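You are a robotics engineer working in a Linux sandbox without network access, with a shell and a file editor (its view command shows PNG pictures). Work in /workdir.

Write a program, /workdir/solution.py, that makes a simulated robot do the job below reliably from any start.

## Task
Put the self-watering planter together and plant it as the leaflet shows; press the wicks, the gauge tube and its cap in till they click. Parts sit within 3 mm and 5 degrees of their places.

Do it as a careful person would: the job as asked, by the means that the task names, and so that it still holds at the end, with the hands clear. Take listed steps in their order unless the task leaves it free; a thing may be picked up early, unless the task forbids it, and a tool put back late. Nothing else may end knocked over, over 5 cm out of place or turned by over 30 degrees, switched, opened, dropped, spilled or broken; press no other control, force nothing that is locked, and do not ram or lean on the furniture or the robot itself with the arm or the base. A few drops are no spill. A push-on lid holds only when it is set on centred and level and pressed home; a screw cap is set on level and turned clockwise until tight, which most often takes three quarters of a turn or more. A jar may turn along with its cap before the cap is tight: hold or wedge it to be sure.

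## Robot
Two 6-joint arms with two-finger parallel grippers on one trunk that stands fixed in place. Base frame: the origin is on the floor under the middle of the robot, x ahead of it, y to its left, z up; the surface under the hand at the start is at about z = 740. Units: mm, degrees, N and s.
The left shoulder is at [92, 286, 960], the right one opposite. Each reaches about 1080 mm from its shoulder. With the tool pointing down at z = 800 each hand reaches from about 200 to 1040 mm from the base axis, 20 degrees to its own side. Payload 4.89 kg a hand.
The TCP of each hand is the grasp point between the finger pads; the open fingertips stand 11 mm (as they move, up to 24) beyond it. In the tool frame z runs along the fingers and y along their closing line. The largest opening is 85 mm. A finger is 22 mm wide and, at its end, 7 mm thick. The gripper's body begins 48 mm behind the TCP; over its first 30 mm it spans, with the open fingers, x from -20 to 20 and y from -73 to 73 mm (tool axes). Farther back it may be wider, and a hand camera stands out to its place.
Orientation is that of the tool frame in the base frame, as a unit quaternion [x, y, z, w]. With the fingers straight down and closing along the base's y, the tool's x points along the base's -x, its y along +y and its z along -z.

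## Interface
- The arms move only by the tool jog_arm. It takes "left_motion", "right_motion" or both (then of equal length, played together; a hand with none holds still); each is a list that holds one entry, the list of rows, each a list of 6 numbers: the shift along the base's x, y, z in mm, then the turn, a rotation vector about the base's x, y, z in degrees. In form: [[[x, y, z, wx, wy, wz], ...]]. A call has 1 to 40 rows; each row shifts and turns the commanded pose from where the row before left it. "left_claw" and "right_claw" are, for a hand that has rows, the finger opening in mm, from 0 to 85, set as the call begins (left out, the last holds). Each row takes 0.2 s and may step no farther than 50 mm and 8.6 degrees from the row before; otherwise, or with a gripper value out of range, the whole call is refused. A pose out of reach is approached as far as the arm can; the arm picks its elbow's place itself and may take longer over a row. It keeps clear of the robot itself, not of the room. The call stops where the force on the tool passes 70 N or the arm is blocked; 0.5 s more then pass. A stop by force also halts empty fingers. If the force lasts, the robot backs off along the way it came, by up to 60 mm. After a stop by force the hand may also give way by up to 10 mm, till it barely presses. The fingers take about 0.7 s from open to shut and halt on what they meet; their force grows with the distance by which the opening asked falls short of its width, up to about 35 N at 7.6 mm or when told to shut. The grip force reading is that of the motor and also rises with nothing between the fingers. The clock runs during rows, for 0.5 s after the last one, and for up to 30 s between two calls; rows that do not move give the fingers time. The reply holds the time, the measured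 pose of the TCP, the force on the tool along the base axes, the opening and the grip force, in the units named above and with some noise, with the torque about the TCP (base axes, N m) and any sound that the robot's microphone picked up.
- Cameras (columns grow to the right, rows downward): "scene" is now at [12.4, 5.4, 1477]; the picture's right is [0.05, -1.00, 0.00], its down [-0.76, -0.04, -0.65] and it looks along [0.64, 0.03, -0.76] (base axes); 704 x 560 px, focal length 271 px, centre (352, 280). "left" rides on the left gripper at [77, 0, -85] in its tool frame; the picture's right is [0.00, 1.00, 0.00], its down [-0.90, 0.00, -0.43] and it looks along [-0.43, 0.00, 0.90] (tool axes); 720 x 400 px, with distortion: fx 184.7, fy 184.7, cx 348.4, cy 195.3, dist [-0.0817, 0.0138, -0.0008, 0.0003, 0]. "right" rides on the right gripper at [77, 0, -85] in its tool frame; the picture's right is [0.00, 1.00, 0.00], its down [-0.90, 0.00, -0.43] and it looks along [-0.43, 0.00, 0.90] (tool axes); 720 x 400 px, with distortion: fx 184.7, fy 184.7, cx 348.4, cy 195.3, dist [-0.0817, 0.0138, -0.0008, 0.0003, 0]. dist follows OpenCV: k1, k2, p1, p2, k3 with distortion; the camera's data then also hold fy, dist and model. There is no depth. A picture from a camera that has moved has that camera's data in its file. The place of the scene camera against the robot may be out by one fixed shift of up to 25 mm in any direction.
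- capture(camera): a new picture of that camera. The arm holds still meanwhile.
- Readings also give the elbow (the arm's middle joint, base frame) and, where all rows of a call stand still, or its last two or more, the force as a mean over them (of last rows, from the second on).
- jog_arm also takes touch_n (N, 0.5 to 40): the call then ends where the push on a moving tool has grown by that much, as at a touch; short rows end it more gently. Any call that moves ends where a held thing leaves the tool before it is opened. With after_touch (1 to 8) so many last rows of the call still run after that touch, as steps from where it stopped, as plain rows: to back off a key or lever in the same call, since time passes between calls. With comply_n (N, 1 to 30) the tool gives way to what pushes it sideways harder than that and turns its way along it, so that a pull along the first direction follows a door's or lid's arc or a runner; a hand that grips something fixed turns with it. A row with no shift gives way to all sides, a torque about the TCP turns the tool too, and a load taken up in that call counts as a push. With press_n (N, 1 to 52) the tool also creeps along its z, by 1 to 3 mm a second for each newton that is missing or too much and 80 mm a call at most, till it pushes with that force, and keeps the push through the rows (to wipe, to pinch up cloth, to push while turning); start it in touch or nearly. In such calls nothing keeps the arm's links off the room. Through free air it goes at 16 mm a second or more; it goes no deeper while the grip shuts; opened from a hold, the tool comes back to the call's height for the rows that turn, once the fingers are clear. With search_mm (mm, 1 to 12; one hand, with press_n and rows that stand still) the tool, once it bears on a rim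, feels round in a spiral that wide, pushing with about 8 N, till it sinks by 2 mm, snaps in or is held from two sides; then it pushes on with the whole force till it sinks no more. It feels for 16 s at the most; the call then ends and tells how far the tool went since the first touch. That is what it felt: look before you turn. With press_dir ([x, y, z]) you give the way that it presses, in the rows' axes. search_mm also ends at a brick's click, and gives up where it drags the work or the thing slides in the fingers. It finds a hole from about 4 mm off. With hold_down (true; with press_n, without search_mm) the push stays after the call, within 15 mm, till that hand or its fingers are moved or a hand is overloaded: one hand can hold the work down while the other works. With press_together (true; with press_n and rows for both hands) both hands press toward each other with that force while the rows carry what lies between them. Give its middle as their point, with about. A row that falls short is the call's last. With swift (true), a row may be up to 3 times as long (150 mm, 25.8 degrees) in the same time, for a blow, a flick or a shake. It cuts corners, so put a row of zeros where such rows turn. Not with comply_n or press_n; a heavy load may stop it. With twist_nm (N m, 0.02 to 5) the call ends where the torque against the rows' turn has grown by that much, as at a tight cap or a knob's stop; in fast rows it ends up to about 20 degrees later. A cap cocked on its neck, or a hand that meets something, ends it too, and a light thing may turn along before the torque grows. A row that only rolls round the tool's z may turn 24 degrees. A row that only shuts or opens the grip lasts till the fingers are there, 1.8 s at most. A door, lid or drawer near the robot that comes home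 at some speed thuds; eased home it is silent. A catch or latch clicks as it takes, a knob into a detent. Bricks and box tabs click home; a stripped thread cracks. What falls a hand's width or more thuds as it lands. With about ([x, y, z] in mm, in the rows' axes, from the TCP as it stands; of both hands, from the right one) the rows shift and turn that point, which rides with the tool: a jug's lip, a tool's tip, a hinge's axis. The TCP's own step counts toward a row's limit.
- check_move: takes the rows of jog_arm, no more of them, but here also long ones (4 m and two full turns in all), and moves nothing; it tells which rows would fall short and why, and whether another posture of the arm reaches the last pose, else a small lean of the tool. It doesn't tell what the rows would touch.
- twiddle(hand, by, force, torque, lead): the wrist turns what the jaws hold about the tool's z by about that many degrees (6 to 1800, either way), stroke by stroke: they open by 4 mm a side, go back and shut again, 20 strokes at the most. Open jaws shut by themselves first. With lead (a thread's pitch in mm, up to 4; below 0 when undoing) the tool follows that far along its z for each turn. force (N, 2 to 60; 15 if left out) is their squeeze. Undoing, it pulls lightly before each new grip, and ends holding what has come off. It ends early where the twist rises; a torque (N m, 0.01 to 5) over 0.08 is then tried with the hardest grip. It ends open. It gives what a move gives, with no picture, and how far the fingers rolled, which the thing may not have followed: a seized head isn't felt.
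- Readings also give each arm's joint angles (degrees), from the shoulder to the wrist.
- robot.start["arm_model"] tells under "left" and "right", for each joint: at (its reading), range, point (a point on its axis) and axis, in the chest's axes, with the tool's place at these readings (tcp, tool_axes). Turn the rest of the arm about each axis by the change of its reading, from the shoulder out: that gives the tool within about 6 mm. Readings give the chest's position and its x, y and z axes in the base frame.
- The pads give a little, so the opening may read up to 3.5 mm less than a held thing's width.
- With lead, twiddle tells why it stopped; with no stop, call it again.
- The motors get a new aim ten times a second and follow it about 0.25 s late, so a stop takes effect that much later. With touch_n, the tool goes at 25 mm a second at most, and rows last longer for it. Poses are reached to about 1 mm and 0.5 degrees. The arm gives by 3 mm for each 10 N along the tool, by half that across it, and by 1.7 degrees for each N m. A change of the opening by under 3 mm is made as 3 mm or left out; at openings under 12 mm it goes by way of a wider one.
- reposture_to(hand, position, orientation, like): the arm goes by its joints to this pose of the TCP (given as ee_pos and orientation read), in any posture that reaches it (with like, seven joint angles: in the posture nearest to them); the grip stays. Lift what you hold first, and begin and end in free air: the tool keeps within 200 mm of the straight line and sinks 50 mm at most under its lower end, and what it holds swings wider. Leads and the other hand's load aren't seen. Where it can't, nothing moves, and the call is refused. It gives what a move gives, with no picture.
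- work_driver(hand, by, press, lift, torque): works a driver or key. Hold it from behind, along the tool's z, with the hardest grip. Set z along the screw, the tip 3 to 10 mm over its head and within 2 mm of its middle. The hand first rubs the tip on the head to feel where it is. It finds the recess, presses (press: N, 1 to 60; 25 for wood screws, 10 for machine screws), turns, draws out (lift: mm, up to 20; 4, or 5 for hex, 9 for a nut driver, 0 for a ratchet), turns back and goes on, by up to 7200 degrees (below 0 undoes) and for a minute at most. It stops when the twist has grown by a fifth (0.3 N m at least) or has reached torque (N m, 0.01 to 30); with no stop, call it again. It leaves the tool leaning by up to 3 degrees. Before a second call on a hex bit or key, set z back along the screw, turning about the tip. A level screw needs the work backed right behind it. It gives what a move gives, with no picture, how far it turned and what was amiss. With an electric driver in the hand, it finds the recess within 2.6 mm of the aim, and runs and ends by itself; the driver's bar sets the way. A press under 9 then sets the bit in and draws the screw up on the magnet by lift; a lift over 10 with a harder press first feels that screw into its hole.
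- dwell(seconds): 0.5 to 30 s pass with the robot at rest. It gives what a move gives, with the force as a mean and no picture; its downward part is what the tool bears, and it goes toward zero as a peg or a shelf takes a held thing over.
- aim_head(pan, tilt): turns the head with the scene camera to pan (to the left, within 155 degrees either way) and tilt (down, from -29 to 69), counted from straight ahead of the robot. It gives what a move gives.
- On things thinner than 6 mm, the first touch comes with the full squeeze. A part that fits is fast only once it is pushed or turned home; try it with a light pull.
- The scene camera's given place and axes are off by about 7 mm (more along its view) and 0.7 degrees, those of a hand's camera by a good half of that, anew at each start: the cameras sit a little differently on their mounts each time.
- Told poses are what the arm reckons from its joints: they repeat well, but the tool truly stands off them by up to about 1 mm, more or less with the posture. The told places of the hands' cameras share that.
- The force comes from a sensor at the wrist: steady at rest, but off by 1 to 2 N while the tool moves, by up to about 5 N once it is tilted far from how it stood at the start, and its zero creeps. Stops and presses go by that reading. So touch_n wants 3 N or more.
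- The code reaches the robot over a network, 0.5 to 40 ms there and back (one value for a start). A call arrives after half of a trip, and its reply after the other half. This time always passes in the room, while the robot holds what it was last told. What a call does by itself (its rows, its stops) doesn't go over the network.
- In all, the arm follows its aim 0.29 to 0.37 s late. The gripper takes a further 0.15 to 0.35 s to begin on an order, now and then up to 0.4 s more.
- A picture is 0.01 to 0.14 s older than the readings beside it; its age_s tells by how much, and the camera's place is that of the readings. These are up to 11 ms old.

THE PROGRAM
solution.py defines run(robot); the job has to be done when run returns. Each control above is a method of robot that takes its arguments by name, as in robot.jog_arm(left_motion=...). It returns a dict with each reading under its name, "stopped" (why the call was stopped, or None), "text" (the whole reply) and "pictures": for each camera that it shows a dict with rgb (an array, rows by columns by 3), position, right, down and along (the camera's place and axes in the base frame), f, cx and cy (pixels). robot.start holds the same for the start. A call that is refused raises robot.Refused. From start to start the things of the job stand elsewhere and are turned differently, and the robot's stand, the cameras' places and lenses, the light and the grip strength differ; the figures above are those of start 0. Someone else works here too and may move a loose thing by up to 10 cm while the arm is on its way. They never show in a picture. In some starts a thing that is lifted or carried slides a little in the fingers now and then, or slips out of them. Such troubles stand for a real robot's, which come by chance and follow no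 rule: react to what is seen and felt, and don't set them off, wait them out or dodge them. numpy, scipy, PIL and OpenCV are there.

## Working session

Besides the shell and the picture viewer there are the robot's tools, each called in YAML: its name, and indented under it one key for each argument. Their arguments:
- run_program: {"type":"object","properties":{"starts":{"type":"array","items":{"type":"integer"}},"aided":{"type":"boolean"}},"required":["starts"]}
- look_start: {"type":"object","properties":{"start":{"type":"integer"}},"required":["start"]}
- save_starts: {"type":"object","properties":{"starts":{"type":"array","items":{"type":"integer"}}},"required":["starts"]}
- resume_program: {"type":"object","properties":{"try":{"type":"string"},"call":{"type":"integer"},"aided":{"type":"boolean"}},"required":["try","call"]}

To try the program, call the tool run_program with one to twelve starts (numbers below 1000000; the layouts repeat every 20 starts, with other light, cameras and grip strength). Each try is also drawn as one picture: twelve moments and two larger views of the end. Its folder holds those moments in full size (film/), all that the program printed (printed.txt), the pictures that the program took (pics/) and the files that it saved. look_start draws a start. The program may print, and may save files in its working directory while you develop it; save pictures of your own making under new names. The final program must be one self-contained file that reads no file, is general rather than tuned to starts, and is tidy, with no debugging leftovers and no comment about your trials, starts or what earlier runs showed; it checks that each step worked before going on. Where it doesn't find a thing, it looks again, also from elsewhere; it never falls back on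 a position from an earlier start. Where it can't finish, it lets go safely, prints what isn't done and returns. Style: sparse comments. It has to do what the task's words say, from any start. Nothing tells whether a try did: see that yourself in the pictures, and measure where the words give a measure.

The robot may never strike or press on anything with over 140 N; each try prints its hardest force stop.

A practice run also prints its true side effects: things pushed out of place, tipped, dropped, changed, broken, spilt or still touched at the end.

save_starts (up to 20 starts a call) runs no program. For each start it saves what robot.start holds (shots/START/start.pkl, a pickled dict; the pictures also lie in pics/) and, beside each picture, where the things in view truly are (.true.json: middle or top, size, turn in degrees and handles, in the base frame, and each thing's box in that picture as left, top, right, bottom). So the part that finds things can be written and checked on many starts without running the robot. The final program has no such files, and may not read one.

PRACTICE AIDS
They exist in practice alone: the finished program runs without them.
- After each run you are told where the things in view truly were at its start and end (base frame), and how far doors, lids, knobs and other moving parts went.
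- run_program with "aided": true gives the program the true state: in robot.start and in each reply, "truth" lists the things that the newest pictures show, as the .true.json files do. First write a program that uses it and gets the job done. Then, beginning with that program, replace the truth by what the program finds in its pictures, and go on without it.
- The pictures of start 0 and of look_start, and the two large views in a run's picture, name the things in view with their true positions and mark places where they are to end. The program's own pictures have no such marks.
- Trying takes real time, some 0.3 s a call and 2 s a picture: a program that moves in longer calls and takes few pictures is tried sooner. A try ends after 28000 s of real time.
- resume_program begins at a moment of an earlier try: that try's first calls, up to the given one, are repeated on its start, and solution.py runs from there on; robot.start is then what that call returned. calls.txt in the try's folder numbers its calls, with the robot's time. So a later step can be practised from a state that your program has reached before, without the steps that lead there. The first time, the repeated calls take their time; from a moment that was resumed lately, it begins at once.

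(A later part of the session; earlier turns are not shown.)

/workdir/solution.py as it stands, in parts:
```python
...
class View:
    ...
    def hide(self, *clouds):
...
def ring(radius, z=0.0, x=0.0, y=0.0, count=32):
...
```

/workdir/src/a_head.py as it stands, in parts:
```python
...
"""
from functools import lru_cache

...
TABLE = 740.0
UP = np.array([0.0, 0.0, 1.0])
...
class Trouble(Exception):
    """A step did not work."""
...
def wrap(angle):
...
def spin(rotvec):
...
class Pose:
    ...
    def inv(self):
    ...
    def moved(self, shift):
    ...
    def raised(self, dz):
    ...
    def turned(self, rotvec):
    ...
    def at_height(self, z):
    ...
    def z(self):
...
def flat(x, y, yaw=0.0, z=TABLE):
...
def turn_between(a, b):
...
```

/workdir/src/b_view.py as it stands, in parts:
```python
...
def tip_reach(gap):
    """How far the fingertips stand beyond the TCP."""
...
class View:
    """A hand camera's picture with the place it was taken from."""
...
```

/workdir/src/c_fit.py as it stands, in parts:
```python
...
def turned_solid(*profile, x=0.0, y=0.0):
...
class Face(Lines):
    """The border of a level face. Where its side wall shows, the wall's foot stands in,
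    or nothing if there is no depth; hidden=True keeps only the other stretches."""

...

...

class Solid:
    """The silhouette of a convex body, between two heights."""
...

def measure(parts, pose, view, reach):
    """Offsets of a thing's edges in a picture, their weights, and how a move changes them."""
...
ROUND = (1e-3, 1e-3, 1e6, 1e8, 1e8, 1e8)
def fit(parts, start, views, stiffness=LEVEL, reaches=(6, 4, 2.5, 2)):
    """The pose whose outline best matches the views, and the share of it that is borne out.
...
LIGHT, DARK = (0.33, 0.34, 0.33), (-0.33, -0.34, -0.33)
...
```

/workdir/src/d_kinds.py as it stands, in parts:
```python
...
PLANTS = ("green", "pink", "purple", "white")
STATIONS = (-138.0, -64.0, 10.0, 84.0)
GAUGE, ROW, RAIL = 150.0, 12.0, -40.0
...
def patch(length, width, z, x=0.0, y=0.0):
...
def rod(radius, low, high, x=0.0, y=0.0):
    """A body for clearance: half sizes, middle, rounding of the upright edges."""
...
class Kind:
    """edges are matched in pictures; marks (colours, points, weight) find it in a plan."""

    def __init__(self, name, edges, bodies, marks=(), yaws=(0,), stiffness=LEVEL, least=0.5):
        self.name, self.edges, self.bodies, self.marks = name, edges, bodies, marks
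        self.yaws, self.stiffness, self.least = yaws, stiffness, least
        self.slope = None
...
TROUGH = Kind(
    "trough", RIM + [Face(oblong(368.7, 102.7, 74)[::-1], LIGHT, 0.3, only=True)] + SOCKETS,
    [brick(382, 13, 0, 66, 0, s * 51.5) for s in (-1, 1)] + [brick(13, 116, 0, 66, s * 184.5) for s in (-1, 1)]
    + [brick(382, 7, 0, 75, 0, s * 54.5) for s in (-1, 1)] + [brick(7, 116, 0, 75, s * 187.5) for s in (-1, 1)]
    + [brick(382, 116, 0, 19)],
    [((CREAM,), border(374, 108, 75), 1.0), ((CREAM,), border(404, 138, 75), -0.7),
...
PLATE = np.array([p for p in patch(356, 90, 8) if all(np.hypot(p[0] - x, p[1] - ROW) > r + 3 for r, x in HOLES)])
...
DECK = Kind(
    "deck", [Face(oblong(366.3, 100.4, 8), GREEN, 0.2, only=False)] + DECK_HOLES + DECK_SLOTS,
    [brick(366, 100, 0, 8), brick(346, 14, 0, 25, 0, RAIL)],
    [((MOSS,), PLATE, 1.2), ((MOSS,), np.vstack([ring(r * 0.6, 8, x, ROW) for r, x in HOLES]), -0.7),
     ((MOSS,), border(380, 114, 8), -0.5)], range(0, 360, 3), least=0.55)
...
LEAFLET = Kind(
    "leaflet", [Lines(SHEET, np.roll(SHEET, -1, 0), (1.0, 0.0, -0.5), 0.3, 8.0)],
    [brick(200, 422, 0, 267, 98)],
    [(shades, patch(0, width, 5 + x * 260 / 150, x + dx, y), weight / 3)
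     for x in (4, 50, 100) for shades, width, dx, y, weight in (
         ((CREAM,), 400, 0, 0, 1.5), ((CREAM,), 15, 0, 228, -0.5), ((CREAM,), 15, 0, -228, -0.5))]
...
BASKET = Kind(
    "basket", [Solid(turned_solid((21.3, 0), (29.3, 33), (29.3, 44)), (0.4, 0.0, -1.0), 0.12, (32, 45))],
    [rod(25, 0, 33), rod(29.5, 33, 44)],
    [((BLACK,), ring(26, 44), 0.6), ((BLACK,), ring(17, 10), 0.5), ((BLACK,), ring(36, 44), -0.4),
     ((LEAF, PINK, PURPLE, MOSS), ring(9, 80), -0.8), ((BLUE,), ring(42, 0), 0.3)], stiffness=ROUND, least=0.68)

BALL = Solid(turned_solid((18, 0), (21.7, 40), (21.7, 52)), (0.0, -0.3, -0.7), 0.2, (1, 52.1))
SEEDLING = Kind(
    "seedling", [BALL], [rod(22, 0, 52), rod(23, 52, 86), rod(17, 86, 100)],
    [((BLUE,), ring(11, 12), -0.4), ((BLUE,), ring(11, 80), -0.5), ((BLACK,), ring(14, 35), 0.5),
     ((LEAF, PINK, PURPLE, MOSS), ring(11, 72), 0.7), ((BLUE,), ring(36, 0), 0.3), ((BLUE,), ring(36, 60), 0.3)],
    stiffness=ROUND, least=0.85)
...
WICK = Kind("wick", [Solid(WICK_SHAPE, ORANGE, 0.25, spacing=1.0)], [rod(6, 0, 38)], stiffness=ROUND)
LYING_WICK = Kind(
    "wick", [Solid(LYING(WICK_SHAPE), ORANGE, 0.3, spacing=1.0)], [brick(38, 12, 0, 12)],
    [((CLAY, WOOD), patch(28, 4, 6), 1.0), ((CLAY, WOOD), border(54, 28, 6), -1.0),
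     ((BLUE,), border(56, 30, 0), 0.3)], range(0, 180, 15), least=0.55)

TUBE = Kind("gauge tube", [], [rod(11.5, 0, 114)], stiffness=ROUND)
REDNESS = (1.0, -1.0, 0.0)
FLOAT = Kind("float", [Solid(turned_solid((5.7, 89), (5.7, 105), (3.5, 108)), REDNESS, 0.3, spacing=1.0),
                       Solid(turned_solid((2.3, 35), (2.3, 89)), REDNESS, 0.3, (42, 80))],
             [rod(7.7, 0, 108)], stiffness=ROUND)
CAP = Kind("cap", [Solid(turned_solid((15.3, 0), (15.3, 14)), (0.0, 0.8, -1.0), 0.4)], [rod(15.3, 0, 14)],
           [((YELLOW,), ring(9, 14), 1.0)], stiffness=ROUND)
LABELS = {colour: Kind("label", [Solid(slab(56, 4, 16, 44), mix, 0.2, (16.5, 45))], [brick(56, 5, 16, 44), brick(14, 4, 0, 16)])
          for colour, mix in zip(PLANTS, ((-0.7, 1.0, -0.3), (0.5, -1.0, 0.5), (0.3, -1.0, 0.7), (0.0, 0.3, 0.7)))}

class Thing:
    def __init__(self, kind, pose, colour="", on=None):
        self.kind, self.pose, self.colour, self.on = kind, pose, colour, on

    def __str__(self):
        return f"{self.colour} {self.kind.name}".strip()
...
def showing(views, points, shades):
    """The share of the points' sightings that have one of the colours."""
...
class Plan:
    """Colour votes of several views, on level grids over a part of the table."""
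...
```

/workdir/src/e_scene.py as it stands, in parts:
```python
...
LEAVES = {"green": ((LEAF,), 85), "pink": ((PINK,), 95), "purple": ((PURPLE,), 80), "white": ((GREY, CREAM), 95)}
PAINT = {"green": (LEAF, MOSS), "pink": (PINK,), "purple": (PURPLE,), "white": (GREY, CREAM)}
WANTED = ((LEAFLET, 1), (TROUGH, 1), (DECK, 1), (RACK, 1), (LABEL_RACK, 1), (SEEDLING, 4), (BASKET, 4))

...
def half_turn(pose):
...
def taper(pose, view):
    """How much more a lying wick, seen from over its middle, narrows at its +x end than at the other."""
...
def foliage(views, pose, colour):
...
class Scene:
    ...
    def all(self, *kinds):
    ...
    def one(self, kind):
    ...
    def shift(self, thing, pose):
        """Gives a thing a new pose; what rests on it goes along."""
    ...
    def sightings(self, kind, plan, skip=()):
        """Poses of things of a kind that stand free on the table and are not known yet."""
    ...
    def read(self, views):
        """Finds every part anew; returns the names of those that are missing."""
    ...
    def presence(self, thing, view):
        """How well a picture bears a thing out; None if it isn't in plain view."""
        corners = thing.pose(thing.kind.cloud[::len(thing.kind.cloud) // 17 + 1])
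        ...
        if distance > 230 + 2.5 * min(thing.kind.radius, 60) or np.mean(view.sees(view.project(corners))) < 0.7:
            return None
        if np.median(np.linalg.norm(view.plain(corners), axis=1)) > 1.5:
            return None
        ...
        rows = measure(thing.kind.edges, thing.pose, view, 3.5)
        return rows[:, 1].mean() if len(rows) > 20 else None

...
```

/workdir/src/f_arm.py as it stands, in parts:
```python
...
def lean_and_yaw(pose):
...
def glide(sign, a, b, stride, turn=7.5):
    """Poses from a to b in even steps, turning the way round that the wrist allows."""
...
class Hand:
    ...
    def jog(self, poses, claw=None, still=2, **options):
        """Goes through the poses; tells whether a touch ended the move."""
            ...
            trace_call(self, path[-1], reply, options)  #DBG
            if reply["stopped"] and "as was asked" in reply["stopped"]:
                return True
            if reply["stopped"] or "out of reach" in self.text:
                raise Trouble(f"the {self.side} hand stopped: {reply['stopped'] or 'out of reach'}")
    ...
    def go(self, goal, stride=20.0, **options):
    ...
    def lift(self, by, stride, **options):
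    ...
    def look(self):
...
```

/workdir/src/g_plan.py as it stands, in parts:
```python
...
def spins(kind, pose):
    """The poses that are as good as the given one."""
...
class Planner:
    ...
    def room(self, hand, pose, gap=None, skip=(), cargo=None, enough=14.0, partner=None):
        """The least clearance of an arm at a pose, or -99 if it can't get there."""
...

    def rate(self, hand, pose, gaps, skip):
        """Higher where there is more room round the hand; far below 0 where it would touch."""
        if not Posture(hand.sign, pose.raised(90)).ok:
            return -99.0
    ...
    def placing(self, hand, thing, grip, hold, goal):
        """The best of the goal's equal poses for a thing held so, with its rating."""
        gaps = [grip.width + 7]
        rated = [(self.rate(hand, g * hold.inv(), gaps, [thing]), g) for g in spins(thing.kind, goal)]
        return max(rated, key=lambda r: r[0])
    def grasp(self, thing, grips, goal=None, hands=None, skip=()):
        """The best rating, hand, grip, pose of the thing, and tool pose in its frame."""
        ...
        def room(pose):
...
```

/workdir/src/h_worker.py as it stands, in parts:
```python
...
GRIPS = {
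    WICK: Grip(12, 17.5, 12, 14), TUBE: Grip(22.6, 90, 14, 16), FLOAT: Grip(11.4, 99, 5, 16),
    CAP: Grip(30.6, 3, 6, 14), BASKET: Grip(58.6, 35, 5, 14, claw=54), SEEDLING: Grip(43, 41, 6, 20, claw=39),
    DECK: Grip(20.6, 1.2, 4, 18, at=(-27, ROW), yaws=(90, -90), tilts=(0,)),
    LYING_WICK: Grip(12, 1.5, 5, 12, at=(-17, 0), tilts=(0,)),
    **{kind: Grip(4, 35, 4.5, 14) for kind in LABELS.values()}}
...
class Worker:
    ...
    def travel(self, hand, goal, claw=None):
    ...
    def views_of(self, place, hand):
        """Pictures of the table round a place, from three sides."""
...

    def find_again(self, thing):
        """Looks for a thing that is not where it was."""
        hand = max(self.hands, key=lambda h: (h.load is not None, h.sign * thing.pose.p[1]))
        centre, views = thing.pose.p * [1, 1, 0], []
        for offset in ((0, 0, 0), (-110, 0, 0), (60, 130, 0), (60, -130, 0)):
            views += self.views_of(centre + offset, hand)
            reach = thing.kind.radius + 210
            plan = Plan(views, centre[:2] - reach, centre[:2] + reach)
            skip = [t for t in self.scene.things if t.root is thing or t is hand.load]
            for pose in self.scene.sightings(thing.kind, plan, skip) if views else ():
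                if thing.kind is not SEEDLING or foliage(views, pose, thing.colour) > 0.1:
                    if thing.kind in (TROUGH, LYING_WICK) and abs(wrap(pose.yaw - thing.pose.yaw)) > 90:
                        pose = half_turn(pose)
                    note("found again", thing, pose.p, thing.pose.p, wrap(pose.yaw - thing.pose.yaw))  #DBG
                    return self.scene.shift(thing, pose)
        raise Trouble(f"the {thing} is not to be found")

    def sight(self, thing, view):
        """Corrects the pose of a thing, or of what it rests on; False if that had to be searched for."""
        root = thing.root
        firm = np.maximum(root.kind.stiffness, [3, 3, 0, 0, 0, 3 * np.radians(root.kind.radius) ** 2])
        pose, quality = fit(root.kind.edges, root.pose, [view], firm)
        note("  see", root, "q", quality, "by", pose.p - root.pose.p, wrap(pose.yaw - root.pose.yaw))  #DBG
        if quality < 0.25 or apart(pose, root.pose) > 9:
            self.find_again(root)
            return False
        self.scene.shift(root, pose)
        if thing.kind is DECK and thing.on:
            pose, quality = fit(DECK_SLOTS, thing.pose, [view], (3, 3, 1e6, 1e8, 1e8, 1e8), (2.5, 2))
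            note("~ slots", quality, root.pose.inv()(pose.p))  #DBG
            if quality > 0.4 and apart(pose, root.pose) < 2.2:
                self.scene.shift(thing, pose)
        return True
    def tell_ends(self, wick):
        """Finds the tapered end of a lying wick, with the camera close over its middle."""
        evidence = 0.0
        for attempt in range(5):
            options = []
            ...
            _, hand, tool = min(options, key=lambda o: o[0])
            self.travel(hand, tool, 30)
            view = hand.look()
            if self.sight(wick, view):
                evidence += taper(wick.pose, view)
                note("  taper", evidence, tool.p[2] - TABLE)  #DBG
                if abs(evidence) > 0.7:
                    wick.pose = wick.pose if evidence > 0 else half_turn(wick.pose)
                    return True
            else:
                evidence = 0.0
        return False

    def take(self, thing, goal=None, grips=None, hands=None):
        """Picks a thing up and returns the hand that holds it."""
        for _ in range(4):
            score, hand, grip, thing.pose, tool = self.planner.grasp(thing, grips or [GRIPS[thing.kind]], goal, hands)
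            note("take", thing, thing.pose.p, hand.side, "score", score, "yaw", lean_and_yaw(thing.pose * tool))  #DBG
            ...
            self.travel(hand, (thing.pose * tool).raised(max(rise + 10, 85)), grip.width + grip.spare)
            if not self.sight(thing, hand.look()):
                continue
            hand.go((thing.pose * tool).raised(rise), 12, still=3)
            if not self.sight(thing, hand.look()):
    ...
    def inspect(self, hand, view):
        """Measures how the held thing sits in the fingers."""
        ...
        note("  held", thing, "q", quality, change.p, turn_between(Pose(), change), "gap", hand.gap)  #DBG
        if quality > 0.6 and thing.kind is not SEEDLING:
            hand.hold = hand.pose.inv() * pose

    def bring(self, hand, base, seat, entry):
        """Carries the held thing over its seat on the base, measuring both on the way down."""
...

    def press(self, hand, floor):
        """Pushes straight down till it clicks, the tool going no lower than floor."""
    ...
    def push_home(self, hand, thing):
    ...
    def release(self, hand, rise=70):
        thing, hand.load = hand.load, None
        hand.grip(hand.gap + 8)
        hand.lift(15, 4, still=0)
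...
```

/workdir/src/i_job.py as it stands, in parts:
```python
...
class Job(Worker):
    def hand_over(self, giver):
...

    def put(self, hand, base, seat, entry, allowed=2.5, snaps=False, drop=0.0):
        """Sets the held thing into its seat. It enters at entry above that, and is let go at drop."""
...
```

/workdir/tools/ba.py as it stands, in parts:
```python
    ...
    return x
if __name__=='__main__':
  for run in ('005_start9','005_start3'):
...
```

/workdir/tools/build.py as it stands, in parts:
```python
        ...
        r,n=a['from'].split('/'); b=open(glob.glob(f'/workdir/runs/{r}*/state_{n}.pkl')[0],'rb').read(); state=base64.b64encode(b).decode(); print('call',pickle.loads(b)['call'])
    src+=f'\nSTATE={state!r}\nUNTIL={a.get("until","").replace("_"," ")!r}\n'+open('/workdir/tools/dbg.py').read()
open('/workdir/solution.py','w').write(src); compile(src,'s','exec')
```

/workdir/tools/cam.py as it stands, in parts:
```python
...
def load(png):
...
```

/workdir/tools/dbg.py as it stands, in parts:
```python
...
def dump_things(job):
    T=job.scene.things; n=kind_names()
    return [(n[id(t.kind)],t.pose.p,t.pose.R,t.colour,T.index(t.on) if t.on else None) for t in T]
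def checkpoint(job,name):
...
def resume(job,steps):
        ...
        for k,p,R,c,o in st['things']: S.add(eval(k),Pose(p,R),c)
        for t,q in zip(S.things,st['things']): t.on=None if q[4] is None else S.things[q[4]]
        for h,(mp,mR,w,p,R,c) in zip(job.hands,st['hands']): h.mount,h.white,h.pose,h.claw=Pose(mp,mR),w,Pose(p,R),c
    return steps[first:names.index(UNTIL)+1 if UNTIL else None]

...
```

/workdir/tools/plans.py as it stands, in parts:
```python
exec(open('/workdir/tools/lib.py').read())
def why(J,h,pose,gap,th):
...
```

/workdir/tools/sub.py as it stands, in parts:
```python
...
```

View /workdir/v/a.png

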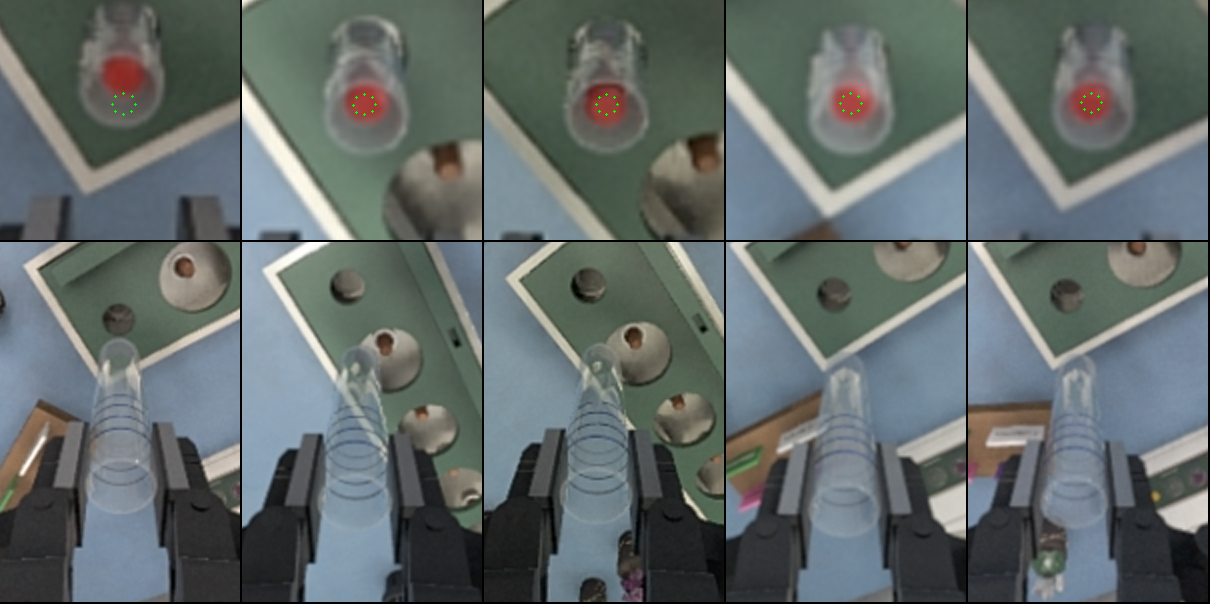

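```bash
cd /workdir; export OMP_NUM_THREADS=1 OPENBLAS_NUM_THREADS=1; python - <<'E'
exec(open('tools/sub.py').read())
sub('d_kinds.py','BALL = Solid(turned_solid((18, 0), (21.7, 40), (21.7, 52)), (0.0, -0.3, -0.7), 0.2, (1, 52.1))','BALL = Solid(turned_solid((17.5, 0), (21.4, 40), (21.4, 52)), (0.0, -0.3, -0.7), 0.2, (-1, 51))',
 'TUBE = Kind("gauge tube", [], [rod(11.5, 0, 114)], stiffness=ROUND)','TUBE = Kind("gauge tube", [Solid(turned_solid((11.3, 0), (11.3, 114)), LIGHT, 0.12, (-1, 25))], [rod(11.5, 0, 114)],\n            stiffness=ROUND)')
sub('c_fit.py','''def measure(parts''','''class Placed:
    """Edges given in another frame, which stands at place."""

    def __init__(self, part, place):
        self.part, self.place, self.mix, self.contrast = part, place, part.mix, part.contrast

    def outline(self, view, pose):
        points, along = self.part.outline(view, pose * self.place)
        return self.place(points), along @ self.place.R.T


def measure(parts''')
swap('c_fit.py','    """The border of a level face.','\n\n    def __init__','''    """The border of a level face. Where its side wall faces the camera, the wall's foot stands in;
    only=True keeps just those stretches, only=False just the others."""''')
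E
cat > /tmp/held.py <<'E'
exec(open('tools/lib.py').read())
OFF={'green':(0,0,0),'pink':(1,-1,0),'purple':(0,1.4,0),'white':(.7,-.7,0)}
items=[]
for run in ('014_start0','016_start4','016_start5','016_start6','016_start7','016_start8','016_start9'):
    last=None
    for v in all_views(run):
        if not v.held or not v.truth: last=None; continue
        if v.name!=last: first=v.tool.inv()*v.held; k=0
        last=v.name; k+=1
        key=v.name.split()[-1]; col=v.name.split()[0] if key in('seedling','label') else ''
        if key=='wick' and v.held.tilt>20: last=None; continue
        T=v.truth['things'] if isinstance(v.truth,dict) else v.truth
        C=[q for q in T if q['name'].endswith(key) and q['name'].startswith(col)]
        if not C: continue
        mid=v.held([0,0,C[0]['size'][2]/2]); q=min(C,key=lambda q:np.linalg.norm(q['centre']-mid)); c=np.array(q['centre'])
        if np.linalg.norm(c-mid)>12: continue
        if key=='seedling': c=c-flat(0,0,q['yaw'],0)(OFF[col])
        items.append((run,v.n,key,col,k,(first.p,first.R),c,q['size'][2]/2,q['tilt'],v.raw.astype(np.uint8),v.white,(v.lens.p,v.lens.R),v.focal,v.centre,v.dist,v.free,(v.tool.p,v.tool.R),v.gap))
pickle.dump(items,open('v/held.pkl','wb')); print(len(items))
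E
python /tmp/held.py
cat > /tmp/held2.py <<'E'
exec(open('tools/lib.py').read())
I=[]
for run,n,key,col,k,first,c,h,tilt,raw,white,lens,focal,centre,dist,free,tool,gap in pickle.load(open('v/held.pkl','rb')):
    v=View(dict(rgb=raw,f=focal[0],fy=focal[1],cx=centre[0]+.5,cy=centre[1]+.5,dist=dist),Pose(*lens),gap,white); v.free=free; v.tool=Pose(*tool)
    kind=LABELS[col] if key=='label' else globals()[key.upper()]
    I.append((run,n,key,k,kind,Pose(*first),c,h,tilt,v))
def old(kind,hold,v):
    rolls = 1e8 if kind.stiffness is ROUND else 30
    return fit(kind.edges, v.tool*hold, [v], (1, 3, 1, 30, 0.3, rolls), (8, 5, 3, 2, 2))
def new(S,R=(8,5,3,2,2)):
    def f(kind,hold,v):
        pads=Pose([0,0,tip_reach(v.gap)-GRIPS[kind].bite],hold.R if 0 else np.eye(3)); place=pads.inv()*hold
        p,q=fit([Placed(e,place) for e in kind.edges],v.tool*pads,[v],S,R)
        return p*place,q
    return f
def report(f,keys,name):
    for key in keys:
        E=[]
        for run,n,ky,k,kind,hold,c,h,tilt,v in I:
            if ky!=key: continue
            p,q=f(kind,hold,v) if f else (v.tool*hold,1)
            E.append(np.r_[(p([0,0,h])-c)@v.tool.R,p.tilt-tilt,q])
        E=np.array(E); g=E[:,4]>.6
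        print(name,key,len(E),'good',g.sum(),*(('mean',E[g].mean(0),'sd',E[g].std(0)[:4],'max',abs(E[g]-E[g].mean(0)).max(0)[:4]) if g.any() else ()))
if __name__=='__main__':
  for key in ('wick','deck','tube','float','cap','basket','seedling','label'):
    report(None,[key],'none'); report(old,[key],'old '); report(new((3,3,1,30,.3,100)),[key],'new ')
E
python /tmp/held2.py
```

```text
161
none wick 14 good 14 mean [-0.31 -0.2   0.21  0.06  1.  ] sd [0.43 0.5  0.42 0.44] max [0.91 1.08 0.98 0.85]
old  wick 14 good 13 mean [-0.68 -0.18 -0.02  0.47  0.87] sd [0.51 0.27 0.33 0.83] max [0.82 0.54 0.55 1.72]
new  wick 14 good 12 mean [-0.39 -0.16 -0.22  0.33  0.91] sd [0.6  0.31 0.39 0.77] max [1.05 0.61 0.62 1.22]
none deck 17 good 17 mean [0.33 0.01 0.08 0.18 1.  ] sd [0.24 0.59 0.25 0.18] max [0.51 1.19 0.49 0.33]
old  deck 17 good 7 mean [ 0.39  0.14 -0.22  0.14  0.7 ] sd [0.31 0.3  0.44 0.08] max [0.5  0.48 0.59 0.15]
new  deck 17 good 6 mean [ 0.31  0.06 -0.07  0.26  0.72] sd [0.33 0.3  0.42 0.12] max [0.45 0.5  0.52 0.21]Traceback (most recent call last):
  File "/tmp/held2.py", line 27, in <module>
    report(None,[key],'none'); report(old,[key],'old '); report(new((3,3,1,30,.3,100)),[key],'new ')
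    ~~~~~~^^^^^^^^^^^^^^^^^^^
  File "/tmp/held2.py", line 23, in report
    E=np.array(E); g=E[:,4]>.6
                     ~^^^^^
IndexError: too many indices for array: array is 1-dimensional, but 2 were indexed
```

```bash
cd /workdir; export OMP_NUM_THREADS=1 OPENBLAS_NUM_THREADS=1; python - <<'E'
exec(open('tools/lib.py').read())
for v in all_views('016_start4'):
    if v.name and 'tube' in v.name:
        T=v.truth['things'] if isinstance(v.truth,dict) else v.truth
        print([ (q['name'],q['centre']) for q in T if 'tube' in q['name'] or 'gauge' in q['name']], v.held([0,0,57]))
E
sed -i "s/        E=np.array(E); g=/        if not E: continue\n        E=np.array(E); g=/; s/('wick','deck','tube'/('tube'/" /tmp/held2.py; python /tmp/held2.py
```

```text
[('gauge float', [722.0, 353.0, 799.0])] [344.31 128.56 946.1 ]
[('gauge float', [722.0, 353.0, 799.0])] [314.71 135.36 901.5 ]
none float 10 good 10 mean [-0.24 -0.01  0.12  0.14  1.  ] sd [0.42 0.49 0.33 0.3 ] max [0.78 0.88 0.58 0.71]
old  float 10 good 8 mean [-0.35  0.24  0.17  0.24  0.74] sd [0.41 0.28 0.37 0.37] max [0.76 0.42 0.59 0.77]
new  float 10 good 8 mean [-0.67  0.24  0.15  0.5   0.75] sd [0.37 0.28 0.48 0.55] max [0.57 0.43 0.84 1.21]
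none basket 40 good 40 mean [0.21 0.09 0.01 0.15 1.  ] sd [0.55 0.59 0.39 0.21] max [1.49 1.23 0.87 0.7 ]
old  basket 40 good 36 mean [ 0.33 -0.07 -0.09  0.26  0.82] sd [0.44 0.39 0.47 0.27] max [1.23 0.96 0.98 1.11]
new  basket 40 good 36 mean [ 0.3  -0.08 -0.06  0.25  0.82] sd [0.48 0.38 0.47 0.19] max [1.45 0.95 0.99 0.6 ]
none seedling 40 good 40 mean [-0.35 -0.04 -0.12 -0.22  1.  ] sd [0.47 0.6  0.52 1.01] max [1.18 1.34 1.68 3.51]
old  seedling 40 good 11 mean [-1.54 -0.03 -0.03  0.4   0.75] sd [0.52 0.55 0.44 1.05] max [0.97 0.9  0.99 2.84]
new  seedling 40 good 8 mean [-0.89 -0.06 -0.09  0.37  0.79] sd [0.41 0.59 0.26 0.48] max [0.68 0.87 0.4  0.89]
none label 40 good 40 mean [ 0.14  0.16 -0.14  0.09  1.  ] sd [0.45 0.45 0.9  0.37] max [1.08 1.03 3.76 0.96]
old  label 40 good 23 mean [0.19 0.1  0.11 0.23 0.88] sd [0.4  0.36 0.33 0.37] max [0.69 0.91 0.71 1.18]
new  label 40 good 23 mean [0.17 0.09 0.12 0.18 0.88] sd [0.36 0.37 0.33 0.24] max [0.65 0.93 0.71 0.77]
```

```bash
cd /workdir; export OMP_NUM_THREADS=1 OPENBLAS_NUM_THREADS=1; sed -i "s/        if not C: continue/        if key in('tube','cap'): C=[dict(size=[0,0,0],centre=(v.tool*first).p,tilt=0)]\n        if not C: continue/" /tmp/held.py; python /tmp/held.py; cat > /tmp/held3.py <<'E'
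__name__='x'; exec(open('/tmp/held2.py').read())
import sys
def trial(f,key,name,least=.5):
    E=[];Z=[]
    for run,n,ky,k,kind,hold,c,h,tilt,v in I:
        if ky!=key or tilt>1: continue
        true=v.tool*hold; true=true.moved(c-true([0,0,h]))
        pads=Pose([0,0,tip_reach(v.gap)-GRIPS[kind].bite])
        for dx,dz,a in ((0,0,0),(0,-4,0),(0,-2,4),(0,-2,-4),(2,-3,7)):
            h0=pads*Pose([dx,0,dz],spin([0,a,0]))*pads.inv()*hold
            p,q=f(kind,h0,v)
            (Z if dz==0 else E).append(np.r_[(p.p-true.p)@v.tool.R,np.degrees(np.arccos(min(p.z@true.z,1))),q])
    for A,nm in((np.array(Z),'still'),(np.array(E),'slid ')):
        g=A[:,4]>least
        if g.any(): print(name,key,nm,f'{g.mean():.2f}','mean',A[g].mean(0),'rms',np.sqrt((A[g]**2).mean(0))[:4],'max',abs(A[g]).max(0)[:4])
for key in sys.argv[1:]:
    trial(old,key,'old'); trial(new((1,3,.3,30,.15,100),(9,6,4,2.5,2)),key,'new')
E
python /tmp/held3.py wick tube float cap basket seedling label
```

```text
183
old wick still 1.00 mean [-0.46 -0.18  0.1   1.03  0.88] rms [0.72 0.33 0.37 1.19] max [1.55 0.73 0.62 1.98]
old wick slid  0.77 mean [ 1.59 -0.13 -2.01  3.39  0.78] rms [2.78 0.38 2.16 4.  ] max [5.98 0.99 3.28 7.76]
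new wick still 1.00 mean [ 0.11 -0.13 -0.19  1.66  0.95] rms [1.16 0.32 0.51 2.14] max [2.56 0.68 0.93 5.24]
new wick slid  1.00 mean [ 0.9  -0.14 -1.36  1.68  0.93] rms [1.66 0.34 1.64 2.17] max [4.38 0.96 3.51 5.58]
old tube still 0.67 mean [-0.41  0.07 -0.13  0.11  0.76] rms [0.62 0.19 0.18 0.14] max [1.19 0.3  0.37 0.3 ]
old tube slid  0.25 mean [-2.6   0.3  -3.13  1.82  0.7 ] rms [4.61 0.48 3.23 2.71] max [7.81 1.04 4.07 4.58]
new tube still 0.83 mean [-2.56  0.22 -0.27  1.4   0.76] rms [4.85 0.44 0.51 2.59] max [10.93  1.18  1.19  5.84]
new tube slid  0.73 mean [-1.92  0.03 -2.86  1.58  0.73] rms [5.   0.43 3.   2.77] max [13.87  1.13  5.06  7.62]
old float still 1.00 mean [-0.33  0.27  0.17  0.32  0.7 ] rms [0.53 0.39 0.37 0.36] max [1.13 0.57 0.76 0.57]
old float slid  0.90 mean [ 2.41  0.25 -2.81  4.1   0.67] rms [8.16 0.4  2.95 4.7 ] max [14.71  0.72  4.25  8.28]
new float still 0.90 mean [-1.86  0.29  0.2   0.87  0.73] rms [1.91 0.41 0.57 0.9 ] max [2.68 0.63 1.09 1.29]
new float slid  0.88 mean [ 2.04  0.29 -1.94  3.19  0.69] rms [7.1  0.41 2.31 3.72] max [13.69  0.73  4.71  6.37]
old cap still 0.20 mean [-0.21 -0.04  0.25  0.39  0.55] rms [0.23 0.04 0.29 0.39] max [0.3  0.05 0.39 0.43]
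old cap slid  0.07 mean [ 2.24  0.03 -2.42  6.49  0.51] rms [2.39 0.15 2.53 6.69] max [3.09 0.23 3.12 7.69]
new cap still 0.30 mean [-0.21 -0.04  0.6   0.57  0.56] rms [0.25 0.04 0.68 0.6 ] max [0.33 0.06 0.92 0.81]
new cap slid  0.12 mean [ 1.08 -0.04 -0.93  5.21  0.53] rms [1.54 0.06 1.25 5.42] max [3.05 0.11 2.52 8.11]
old basket still 0.95 mean [ 0.25 -0.06 -0.1   0.2   0.81] rms [0.55 0.39 0.47 0.28] max [1.18 1.03 1.06 0.73]
old basket slid  0.93 mean [ 2.44  0.03 -1.9   3.82  0.76] rms [3.67 0.51 2.48 4.45] max [7.14 1.31 7.34 8.42]
new basket still 0.95 mean [ 0.3  -0.07 -0.13  0.19  0.81] rms [0.57 0.38 0.51 0.25] max [1.26 1.03 1.16 0.74]
new basket slid  0.96 mean [ 2.15 -0.   -1.45  2.65  0.79] rms [3.05 0.47 2.08 3.07] max [6.38 1.26 5.85 6.05]
old seedling still 0.43 mean [-0.88 -0.21  0.    0.78  0.68] rms [1.   0.55 0.34 0.96] max [2.07 0.9  0.6  1.82]
old seedling slid  0.29 mean [-0.52 -0.19 -2.85  2.75  0.66] rms [1.73 0.59 3.01 3.34] max [3.52 1.26 4.82 5.66]
new seedling still 0.40 mean [-1.17 -0.24 -0.15  0.56  0.69] rms [1.35 0.59 0.35 0.7 ] max [3.03 0.91 0.92 1.47]
new seedling slid  0.36 mean [-0.23 -0.21 -2.82  1.17  0.7 ] rms [1.   0.6  2.99 1.41] max [3.23 1.28 4.73 3.75]
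old label still 0.60 mean [0.21 0.11 0.11 0.18 0.87] rms [0.45 0.37 0.34 0.23] max [1.03 0.8  0.8  0.55]
old label slid  0.59 mean [ 1.78  0.1  -2.74  3.81  0.86] rms [3.83 0.41 2.88 4.54] max [7.46 1.14 4.52 7.46]
new label still 0.60 mean [0.18 0.1  0.17 0.14 0.87] rms [0.45 0.37 0.37 0.19] max [0.97 0.82 0.83 0.46]
new label slid  0.61 mean [ 1.82  0.05 -2.66  3.66  0.85] rms [3.78 0.49 2.8  4.37] max [7.44 1.75 4.6  7.48]
```

```bash
cd /workdir; export OMP_NUM_THREADS=1 OPENBLAS_NUM_THREADS=1; cp -r src v/src_016; python - <<'E'
exec(open('tools/sub.py').read())
sub('f_arm.py','''            if reply["stopped"] and "as was asked" in reply["stopped"]:
                return True
''','''            if self.load and ("left the tool" in self.text or self.gap < self.claw + 1):
                thing, self.load = self.load, None
                thing.pose, thing.lost = self.pose * self.hold, True
                raise Trouble(f"the {thing} slipped out of the fingers")
            if reply["stopped"] and "as was asked" in reply["stopped"]:
                return True
''')
sub('d_kinds.py','''        self.kind, self.pose, self.colour, self.on = kind, pose, colour, on
''','''        self.kind, self.pose, self.colour, self.on = kind, pose, colour, on
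        self.lost = self.fitted = False
''')
sub('g_plan.py','def rate(self, hand, pose, gaps, skip):','def rate(self, hand, pose, gaps, skip, headroom=90):','pose.raised(90)','pose.raised(headroom)',
 '''        gaps = [grip.width + 7]
        rated = [(self.rate(hand, g * hold.inv(), gaps, [thing]), g) for g in spins(thing.kind, goal)]''',
 '''        gaps, headroom = [grip.width + 7], max(SEATS[thing.kind].entry + 35, 70)
        rated = [(self.rate(hand, g * hold.inv(), gaps, [thing], headroom), g) for g in spins(thing.kind, goal)]''')
sub('d_kinds.py','''class Thing:''','''class Seat:
    """Where a part goes on its base. It is let go at drop above that, which it enters at entry and
    has reached within play. A part that is in place shows the shades at the points of its badge."""

    def __init__(self, base, y, z, entry, play, badge=None, drop=0.0, snaps=False):
        self.base, self.y, self.z, self.entry, self.play = base, y, z, entry, play
        self.badge, self.drop, self.snaps = badge, drop, snaps

    def at(self, x):
        return Pose([x, self.y, self.z + self.drop])


PAINT = {"green": (LEAF, MOSS), "pink": (PINK,), "purple": (PURPLE,), "white": (GREY, CREAM)}
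SEATS = {
    WICK: Seat(TROUGH, ROW, 8, 11, 7, ((CLAY, WOOD), ring(2, 36)), snaps=True),
    DECK: Seat(TROUGH, 0, 66, 9, 2.5, ((MOSS,), PLATE)),
    TUBE: Seat(TROUGH, ROW, 8, 66, 7.5, snaps=True),
    FLOAT: Seat(TROUGH, ROW, 8, 94, 6, ((RED, PINK, CLAY), ring(3, 105)), drop=20),
    CAP: Seat(TROUGH, ROW, 111.3, 11, 6, ((YELLOW,), ring(9, 14)), snaps=True),
    BASKET: Seat(DECK, ROW, -23, 31, 9, ((BLACK,), ring(27, 44))),
    SEEDLING: Seat(DECK, ROW, -18.3, 39, 10, ((LEAF, PINK, PURPLE, GREY, CREAM), ring(6, 90))),
    **{kind: Seat(DECK, RAIL, 11, 9.5, 4.5, (PAINT[colour], patch(44, 0, 39)), drop=4.5)
       for colour, kind in LABELS.items()}}


class Thing:''')
sub('e_scene.py','''PAINT = {"green": (LEAF, MOSS), "pink": (PINK,), "purple": (PURPLE,), "white": (GREY, CREAM)}
''','')

swap('h_worker.py','    def find_again(self, thing):','    def sight(','''    def find_again(self, thing):
        """Looks for a thing that is not where it was."""
        hand = max(self.hands, key=lambda h: (h.load is not None, h.sign * thing.pose.p[1]))
        centre, views = thing.pose.p * [1, 1, 0], []
        kinds = [LYING_WICK] if thing.kind is WICK else [thing.kind] if thing.kind.marks else []
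        for offset in ((0, 0, 0), (-110, 0, 0), (60, 130, 0), (60, -130, 0)):
            views += self.views_of(centre + offset, hand)
            reach = thing.kind.radius + 210
            plan = Plan(views, centre[:2] - reach, centre[:2] + reach)
            skip = [t for t in self.scene.things if t.root is thing or t is hand.load]
            for kind in kinds if views else ():
                for pose in self.scene.sightings(kind, plan, skip):
                    if kind is not SEEDLING or foliage(views, pose, thing.colour) > 0.1:
                        if kind in (TROUGH, LYING_WICK) and abs(wrap(pose.yaw - thing.pose.yaw)) > 90:
                            pose = half_turn(pose)
                        note("found again", thing, pose.p, thing.pose.p, wrap(pose.yaw - thing.pose.yaw))  #DBG
                        thing.kind, thing.lost = kind, False
                        return self.scene.shift(thing, pose)
        raise Trouble(f"the {thing} is not to be found")

    def undisturbed(self, view, target, checked):
        """Whether the other things in a picture stand where they did; looks for those that don't."""
        gone = [t for t in self.scene.things if t.on is None and t is not target.root and t not in checked
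                and t.kind is not LEAFLET and self.scene.presence(t, view) < 0.12]
        for thing in gone:
            note("gone", thing, thing.pose.p)  #DBG
            checked.append(thing)
            with suppress(Trouble):
                self.find_again(thing)
        return not gone

''')
sub('a_head.py','from functools','from contextlib import suppress\nfrom functools')
sub('e_scene.py','''a thing out; None if it isn't in plain view."""''','''a thing out; 1 if it isn't in plain view."""''','            return None\n','            return 1.0\n','if len(rows) > 20 else None','if len(rows) > 20 else 1.0')
sub('h_worker.py','''        for _ in range(4):
            score, hand, grip, thing.pose''','''        checked = []
        for _ in range(5):
            score, hand, grip, thing.pose''','''            if not self.sight(thing, hand.look()):
                continue
            hand.go((thing.pose * tool).raised(rise), 12, still=3)''','''            view = hand.look()
            if not (self.sight(thing, view) and self.undisturbed(view, thing, checked)):
                continue
            hand.go((thing.pose * tool).raised(rise), 12, still=3)''',
'''            self.travel(hand, tool, 30)
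            view = hand.look()
            if self.sight(wick, view):
                evidence += taper(wick.pose, view)
                note("  taper", evidence, tool.p[2] - TABLE)  #DBG
                if abs(evidence) > 0.7:
                    wick.pose = wick.pose if evidence > 0 else half_turn(wick.pose)
                    return True
            else:
                evidence = 0.0
''','''            for pose in (tool.at_height(TABLE + 145), tool):
                self.travel(hand, pose, 30)
                view = hand.look()
                if not (self.sight(wick, view) and self.undisturbed(view, wick, checked)):
                    break
            else:
                evidence += taper(wick.pose, view)
                note("  taper", evidence, tool.p[2] - TABLE)  #DBG
                if abs(evidence) > 0.7:
                    wick.pose = wick.pose if evidence > 0 else half_turn(wick.pose)
                    return True
''','        evidence = 0.0\n        for attempt in range(5):','        evidence, checked = 0.0, []\n        for attempt in range(6):',
'if quality > 0.6 and thing.kind is not SEEDLING:','if quality > 0.6 and thing.kind not in (SEEDLING, TUBE):')
swap('h_worker.py','    def bring(','    def press(','''    def bring(self, hand, base, place):
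        """Carries the held thing over its place on the base, measuring both on the way down."""
        thing, entry = hand.load, SEATS[hand.load.kind].entry
        for _ in range(4):
            score, goal = self.planner.placing(hand, thing, GRIPS[thing.kind], hand.hold, base.pose * place)
            note("bring", thing, "score", score, lean_and_yaw(goal * hand.hold.inv()))  #DBG
            place, tool = base.pose.inv() * goal, goal * hand.hold.inv()
            aside = tool.R @ [-60 if thing.kind is DECK else -30, 10, 0] * [1, 1, 0]
            hovers = [tool.raised(entry + up).moved(aside * share) for up in (75, 55, 35) for share in (1, 0)]
            cargo = hand.hold(thing.kind.cloud)
            self.travel(hand, max(hovers, key=lambda p: min(self.planner.room(hand, p, None, [thing], cargo), 8)))
            for rise in (entry + 75, entry + 30, entry + 9)[thing.kind is not DECK:]:
                view = hand.look()
                self.inspect(hand, view)
                view.hide(hand.pose(hand.hold(thing.kind.cloud)))
                if not self.sight(base, view):
                    break
                tool = (base.pose * place * hand.hold.inv()).raised(rise)
                over = glide(hand.sign, hand.pose, tool.at_height(hand.pose.p[2] - 5), 10)
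                hand.jog(over + glide(hand.sign, over[-1], tool.at_height(min(tool.p[2], over[-1].p[2])), 8), still=3)
            else:
                return base.pose * place
        raise Trouble(f"could not bring the {thing} to the {base}")

    def lower(self, hand, goal):
        """Lowers the held thing into its seat, feeling round while it catches too high.
        What has slid in the fingers is off across their closing line, the more so the longer it hangs."""
        seat, grip = SEATS[hand.load.kind], GRIPS[hand.load.kind]
        closing = (goal * hand.hold.inv()).R[:, 1]
        across, lever = np.cross(UP, closing), grip.low + grip.bite
        grid = [(1.4 * (i + j % 2 / 2), 1.2 * j) for i in range(-8, 9) for j in range(-2, 3)]
        hand.clicked, start = False, seat.entry + 6
        for x, y in sorted(grid, key=lambda g: np.hypot(g[0] / (1 + lever / 45), g[1]))[:36]:
            lean = closing * np.degrees(x * lever / (lever ** 2 + 40 ** 2))
            target = goal.moved(across * x + closing * y).turned(lean) * hand.hold.inv()
            hand.go(target.raised(start), 3, still=2)
            note("  over", (hand.pose * hand.hold).p - goal.p, turn_between(goal, hand.pose * hand.hold), hand.force)  #DBG
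            touched = hand.go(target.raised(-1.5), 1.0, touch_n=4)
            height = hand.pose.p[2] - target.p[2]
            note("  lower", touched, (hand.pose * hand.hold).p - goal.p, hand.force)  #DBG
            if height < seat.play:
                return
            start = height + 4
            hand.lift(5, 2, still=0)
        raise Trouble(f"the {hand.load} does not go in")

''')
sub('h_worker.py','''        thing, hand.load = hand.load, None
        hand.grip(hand.gap + 8)''','''        hand.load = None
        hand.grip(hand.gap + 8)''')
swap('i_job.py','    def put(','','''    def put(self, hand, station):
        """Sets the held thing into its seat, lets go, and checks that it is there."""
        thing, seat = hand.load, SEATS[hand.load.kind]
        base = self.scene.one(seat.base)
        goal = self.bring(hand, base, seat.at(station))
        self.lower(hand, goal)
        clicked = not seat.snaps or self.press(hand, (goal * hand.hold.inv()).p[2] - 2.5)
        thing.pose, thing.on = goal.raised(-seat.drop), base
        self.release(hand)
        if not (clicked or self.push_home(hand, thing)):
            raise Trouble(f"the {thing} did not click")
        if seat.badge:
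            shades, points = seat.badge
            share = showing([hand.look()], thing.pose(points), shades)
            note("~ badge" if share > 0.6 else "badge", share)  #DBG
        thing.fitted = True

    def take_wick(self, goal):
        wick = next(w for w in self.scene.all(WICK) + self.scene.all(LYING_WICK) if not w.fitted)
        if wick.kind is WICK:
            return self.take(wick, goal)
        for _ in range(3):
            if self.tell_ends(wick) and self.planner.grasp(wick, [GRIPS[wick.kind]])[0] > 5:
                return self.hand_over(self.take(wick))
            self.fetch(wick)
        raise Trouble("can't tell the ends of a wick apart")

    def fit_part(self, kind, station, colour=""):
        goal = self.scene.one(SEATS[kind].base).pose * SEATS[kind].at(station)
        hand = next((h for h in self.hands if h.load), None)
        if hand is None and kind is WICK:
            hand = self.take_wick(goal)
        elif hand is None:
            hand = self.take(next(t for t in self.scene.all(kind) if t.colour == colour and not t.fitted), goal)
        self.put(hand, station)

    def recover(self):
        """Brings the hands up into free air and looks for what was lost."""
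        for hand in self.hands:
            if hand.pose.p[2] < TABLE + 200:
                hand.lift(min(TABLE + 200 - hand.pose.p[2], 110), 8)
        for thing in self.scene.things:
            if thing.lost:
                self.find_again(thing)

    def steps(self):
        rows = list(zip(PLANTS, STATIONS))
        return [("survey", self.survey, ()),
                *((f"wick {i + 1}", self.fit_part, (WICK, x)) for i, x in enumerate(STATIONS)),
                ("deck", self.fit_part, (DECK, 0)),
                ("tube", self.fit_part, (TUBE, GAUGE)),
                ("float", self.fit_part, (FLOAT, GAUGE)),
                ("cap", self.fit_part, (CAP, GAUGE)),
                *((f"basket {i + 1}", self.fit_part, (BASKET, x)) for i, x in enumerate(STATIONS)),
                *((f"{c} seedling", self.fit_part, (SEEDLING, x, c)) for c, x in rows),
                *((f"{c} label", self.fit_part, (LABELS[c], x, c)) for c, x in rows)]

    def carry_out(self, step, arguments):
        for attempt in range(4):
            try:
                if attempt:
                    self.recover()
                step(*arguments)
                return True
            except Trouble as trouble:
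                print(f"Trouble: {trouble}.")
                note("TROUBLE", trouble)  #DBG
                if "to be found" in str(trouble):  #DBG
                    break  #DBG
        return False


def run(robot):
    job = Job(robot)
    steps = job.steps()
    steps = resume(job, steps)  #DBG
    for index, (name, step, arguments) in enumerate(steps):
        checkpoint(job, name)  #DBG
        if not job.carry_out(step, arguments):
            print("Not done:", ", ".join(s[0] for s in steps[index:]))
            break
    checkpoint(job, "end")  #DBG
''')
s=open('tools/dbg.py').read()
s=s.replace("T.index(t.on) if t.on else None) for t in T]","T.index(t.on) if t.on else None) for t in T]").replace("for t,q in zip(S.things,st['things']): t.on=None if q[4] is None else S.things[q[4]]\n","for t,q in zip(S.things,st['things']): t.on=None if q[4] is None else S.things[q[4]]\n        for t in S.things: t.fitted=t.on is not None and t.on.kind in (TROUGH,DECK)\n")
open('tools/dbg.py','w').write(s)
E
grep -n "clearance" -A14 src/e_scene.py | grep -n "thing not in skip"; python tools/build.py; python -m pyflakes solution.py 2>/dev/null | head
```

```text
7:144-            if thing not in skip:
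```

```bash
cd /workdir; sed -i 's/            if thing not in skip:/            if thing not in skip and not thing.lost:/' src/e_scene.py; python tools/build.py
```

```text
(no output)
```

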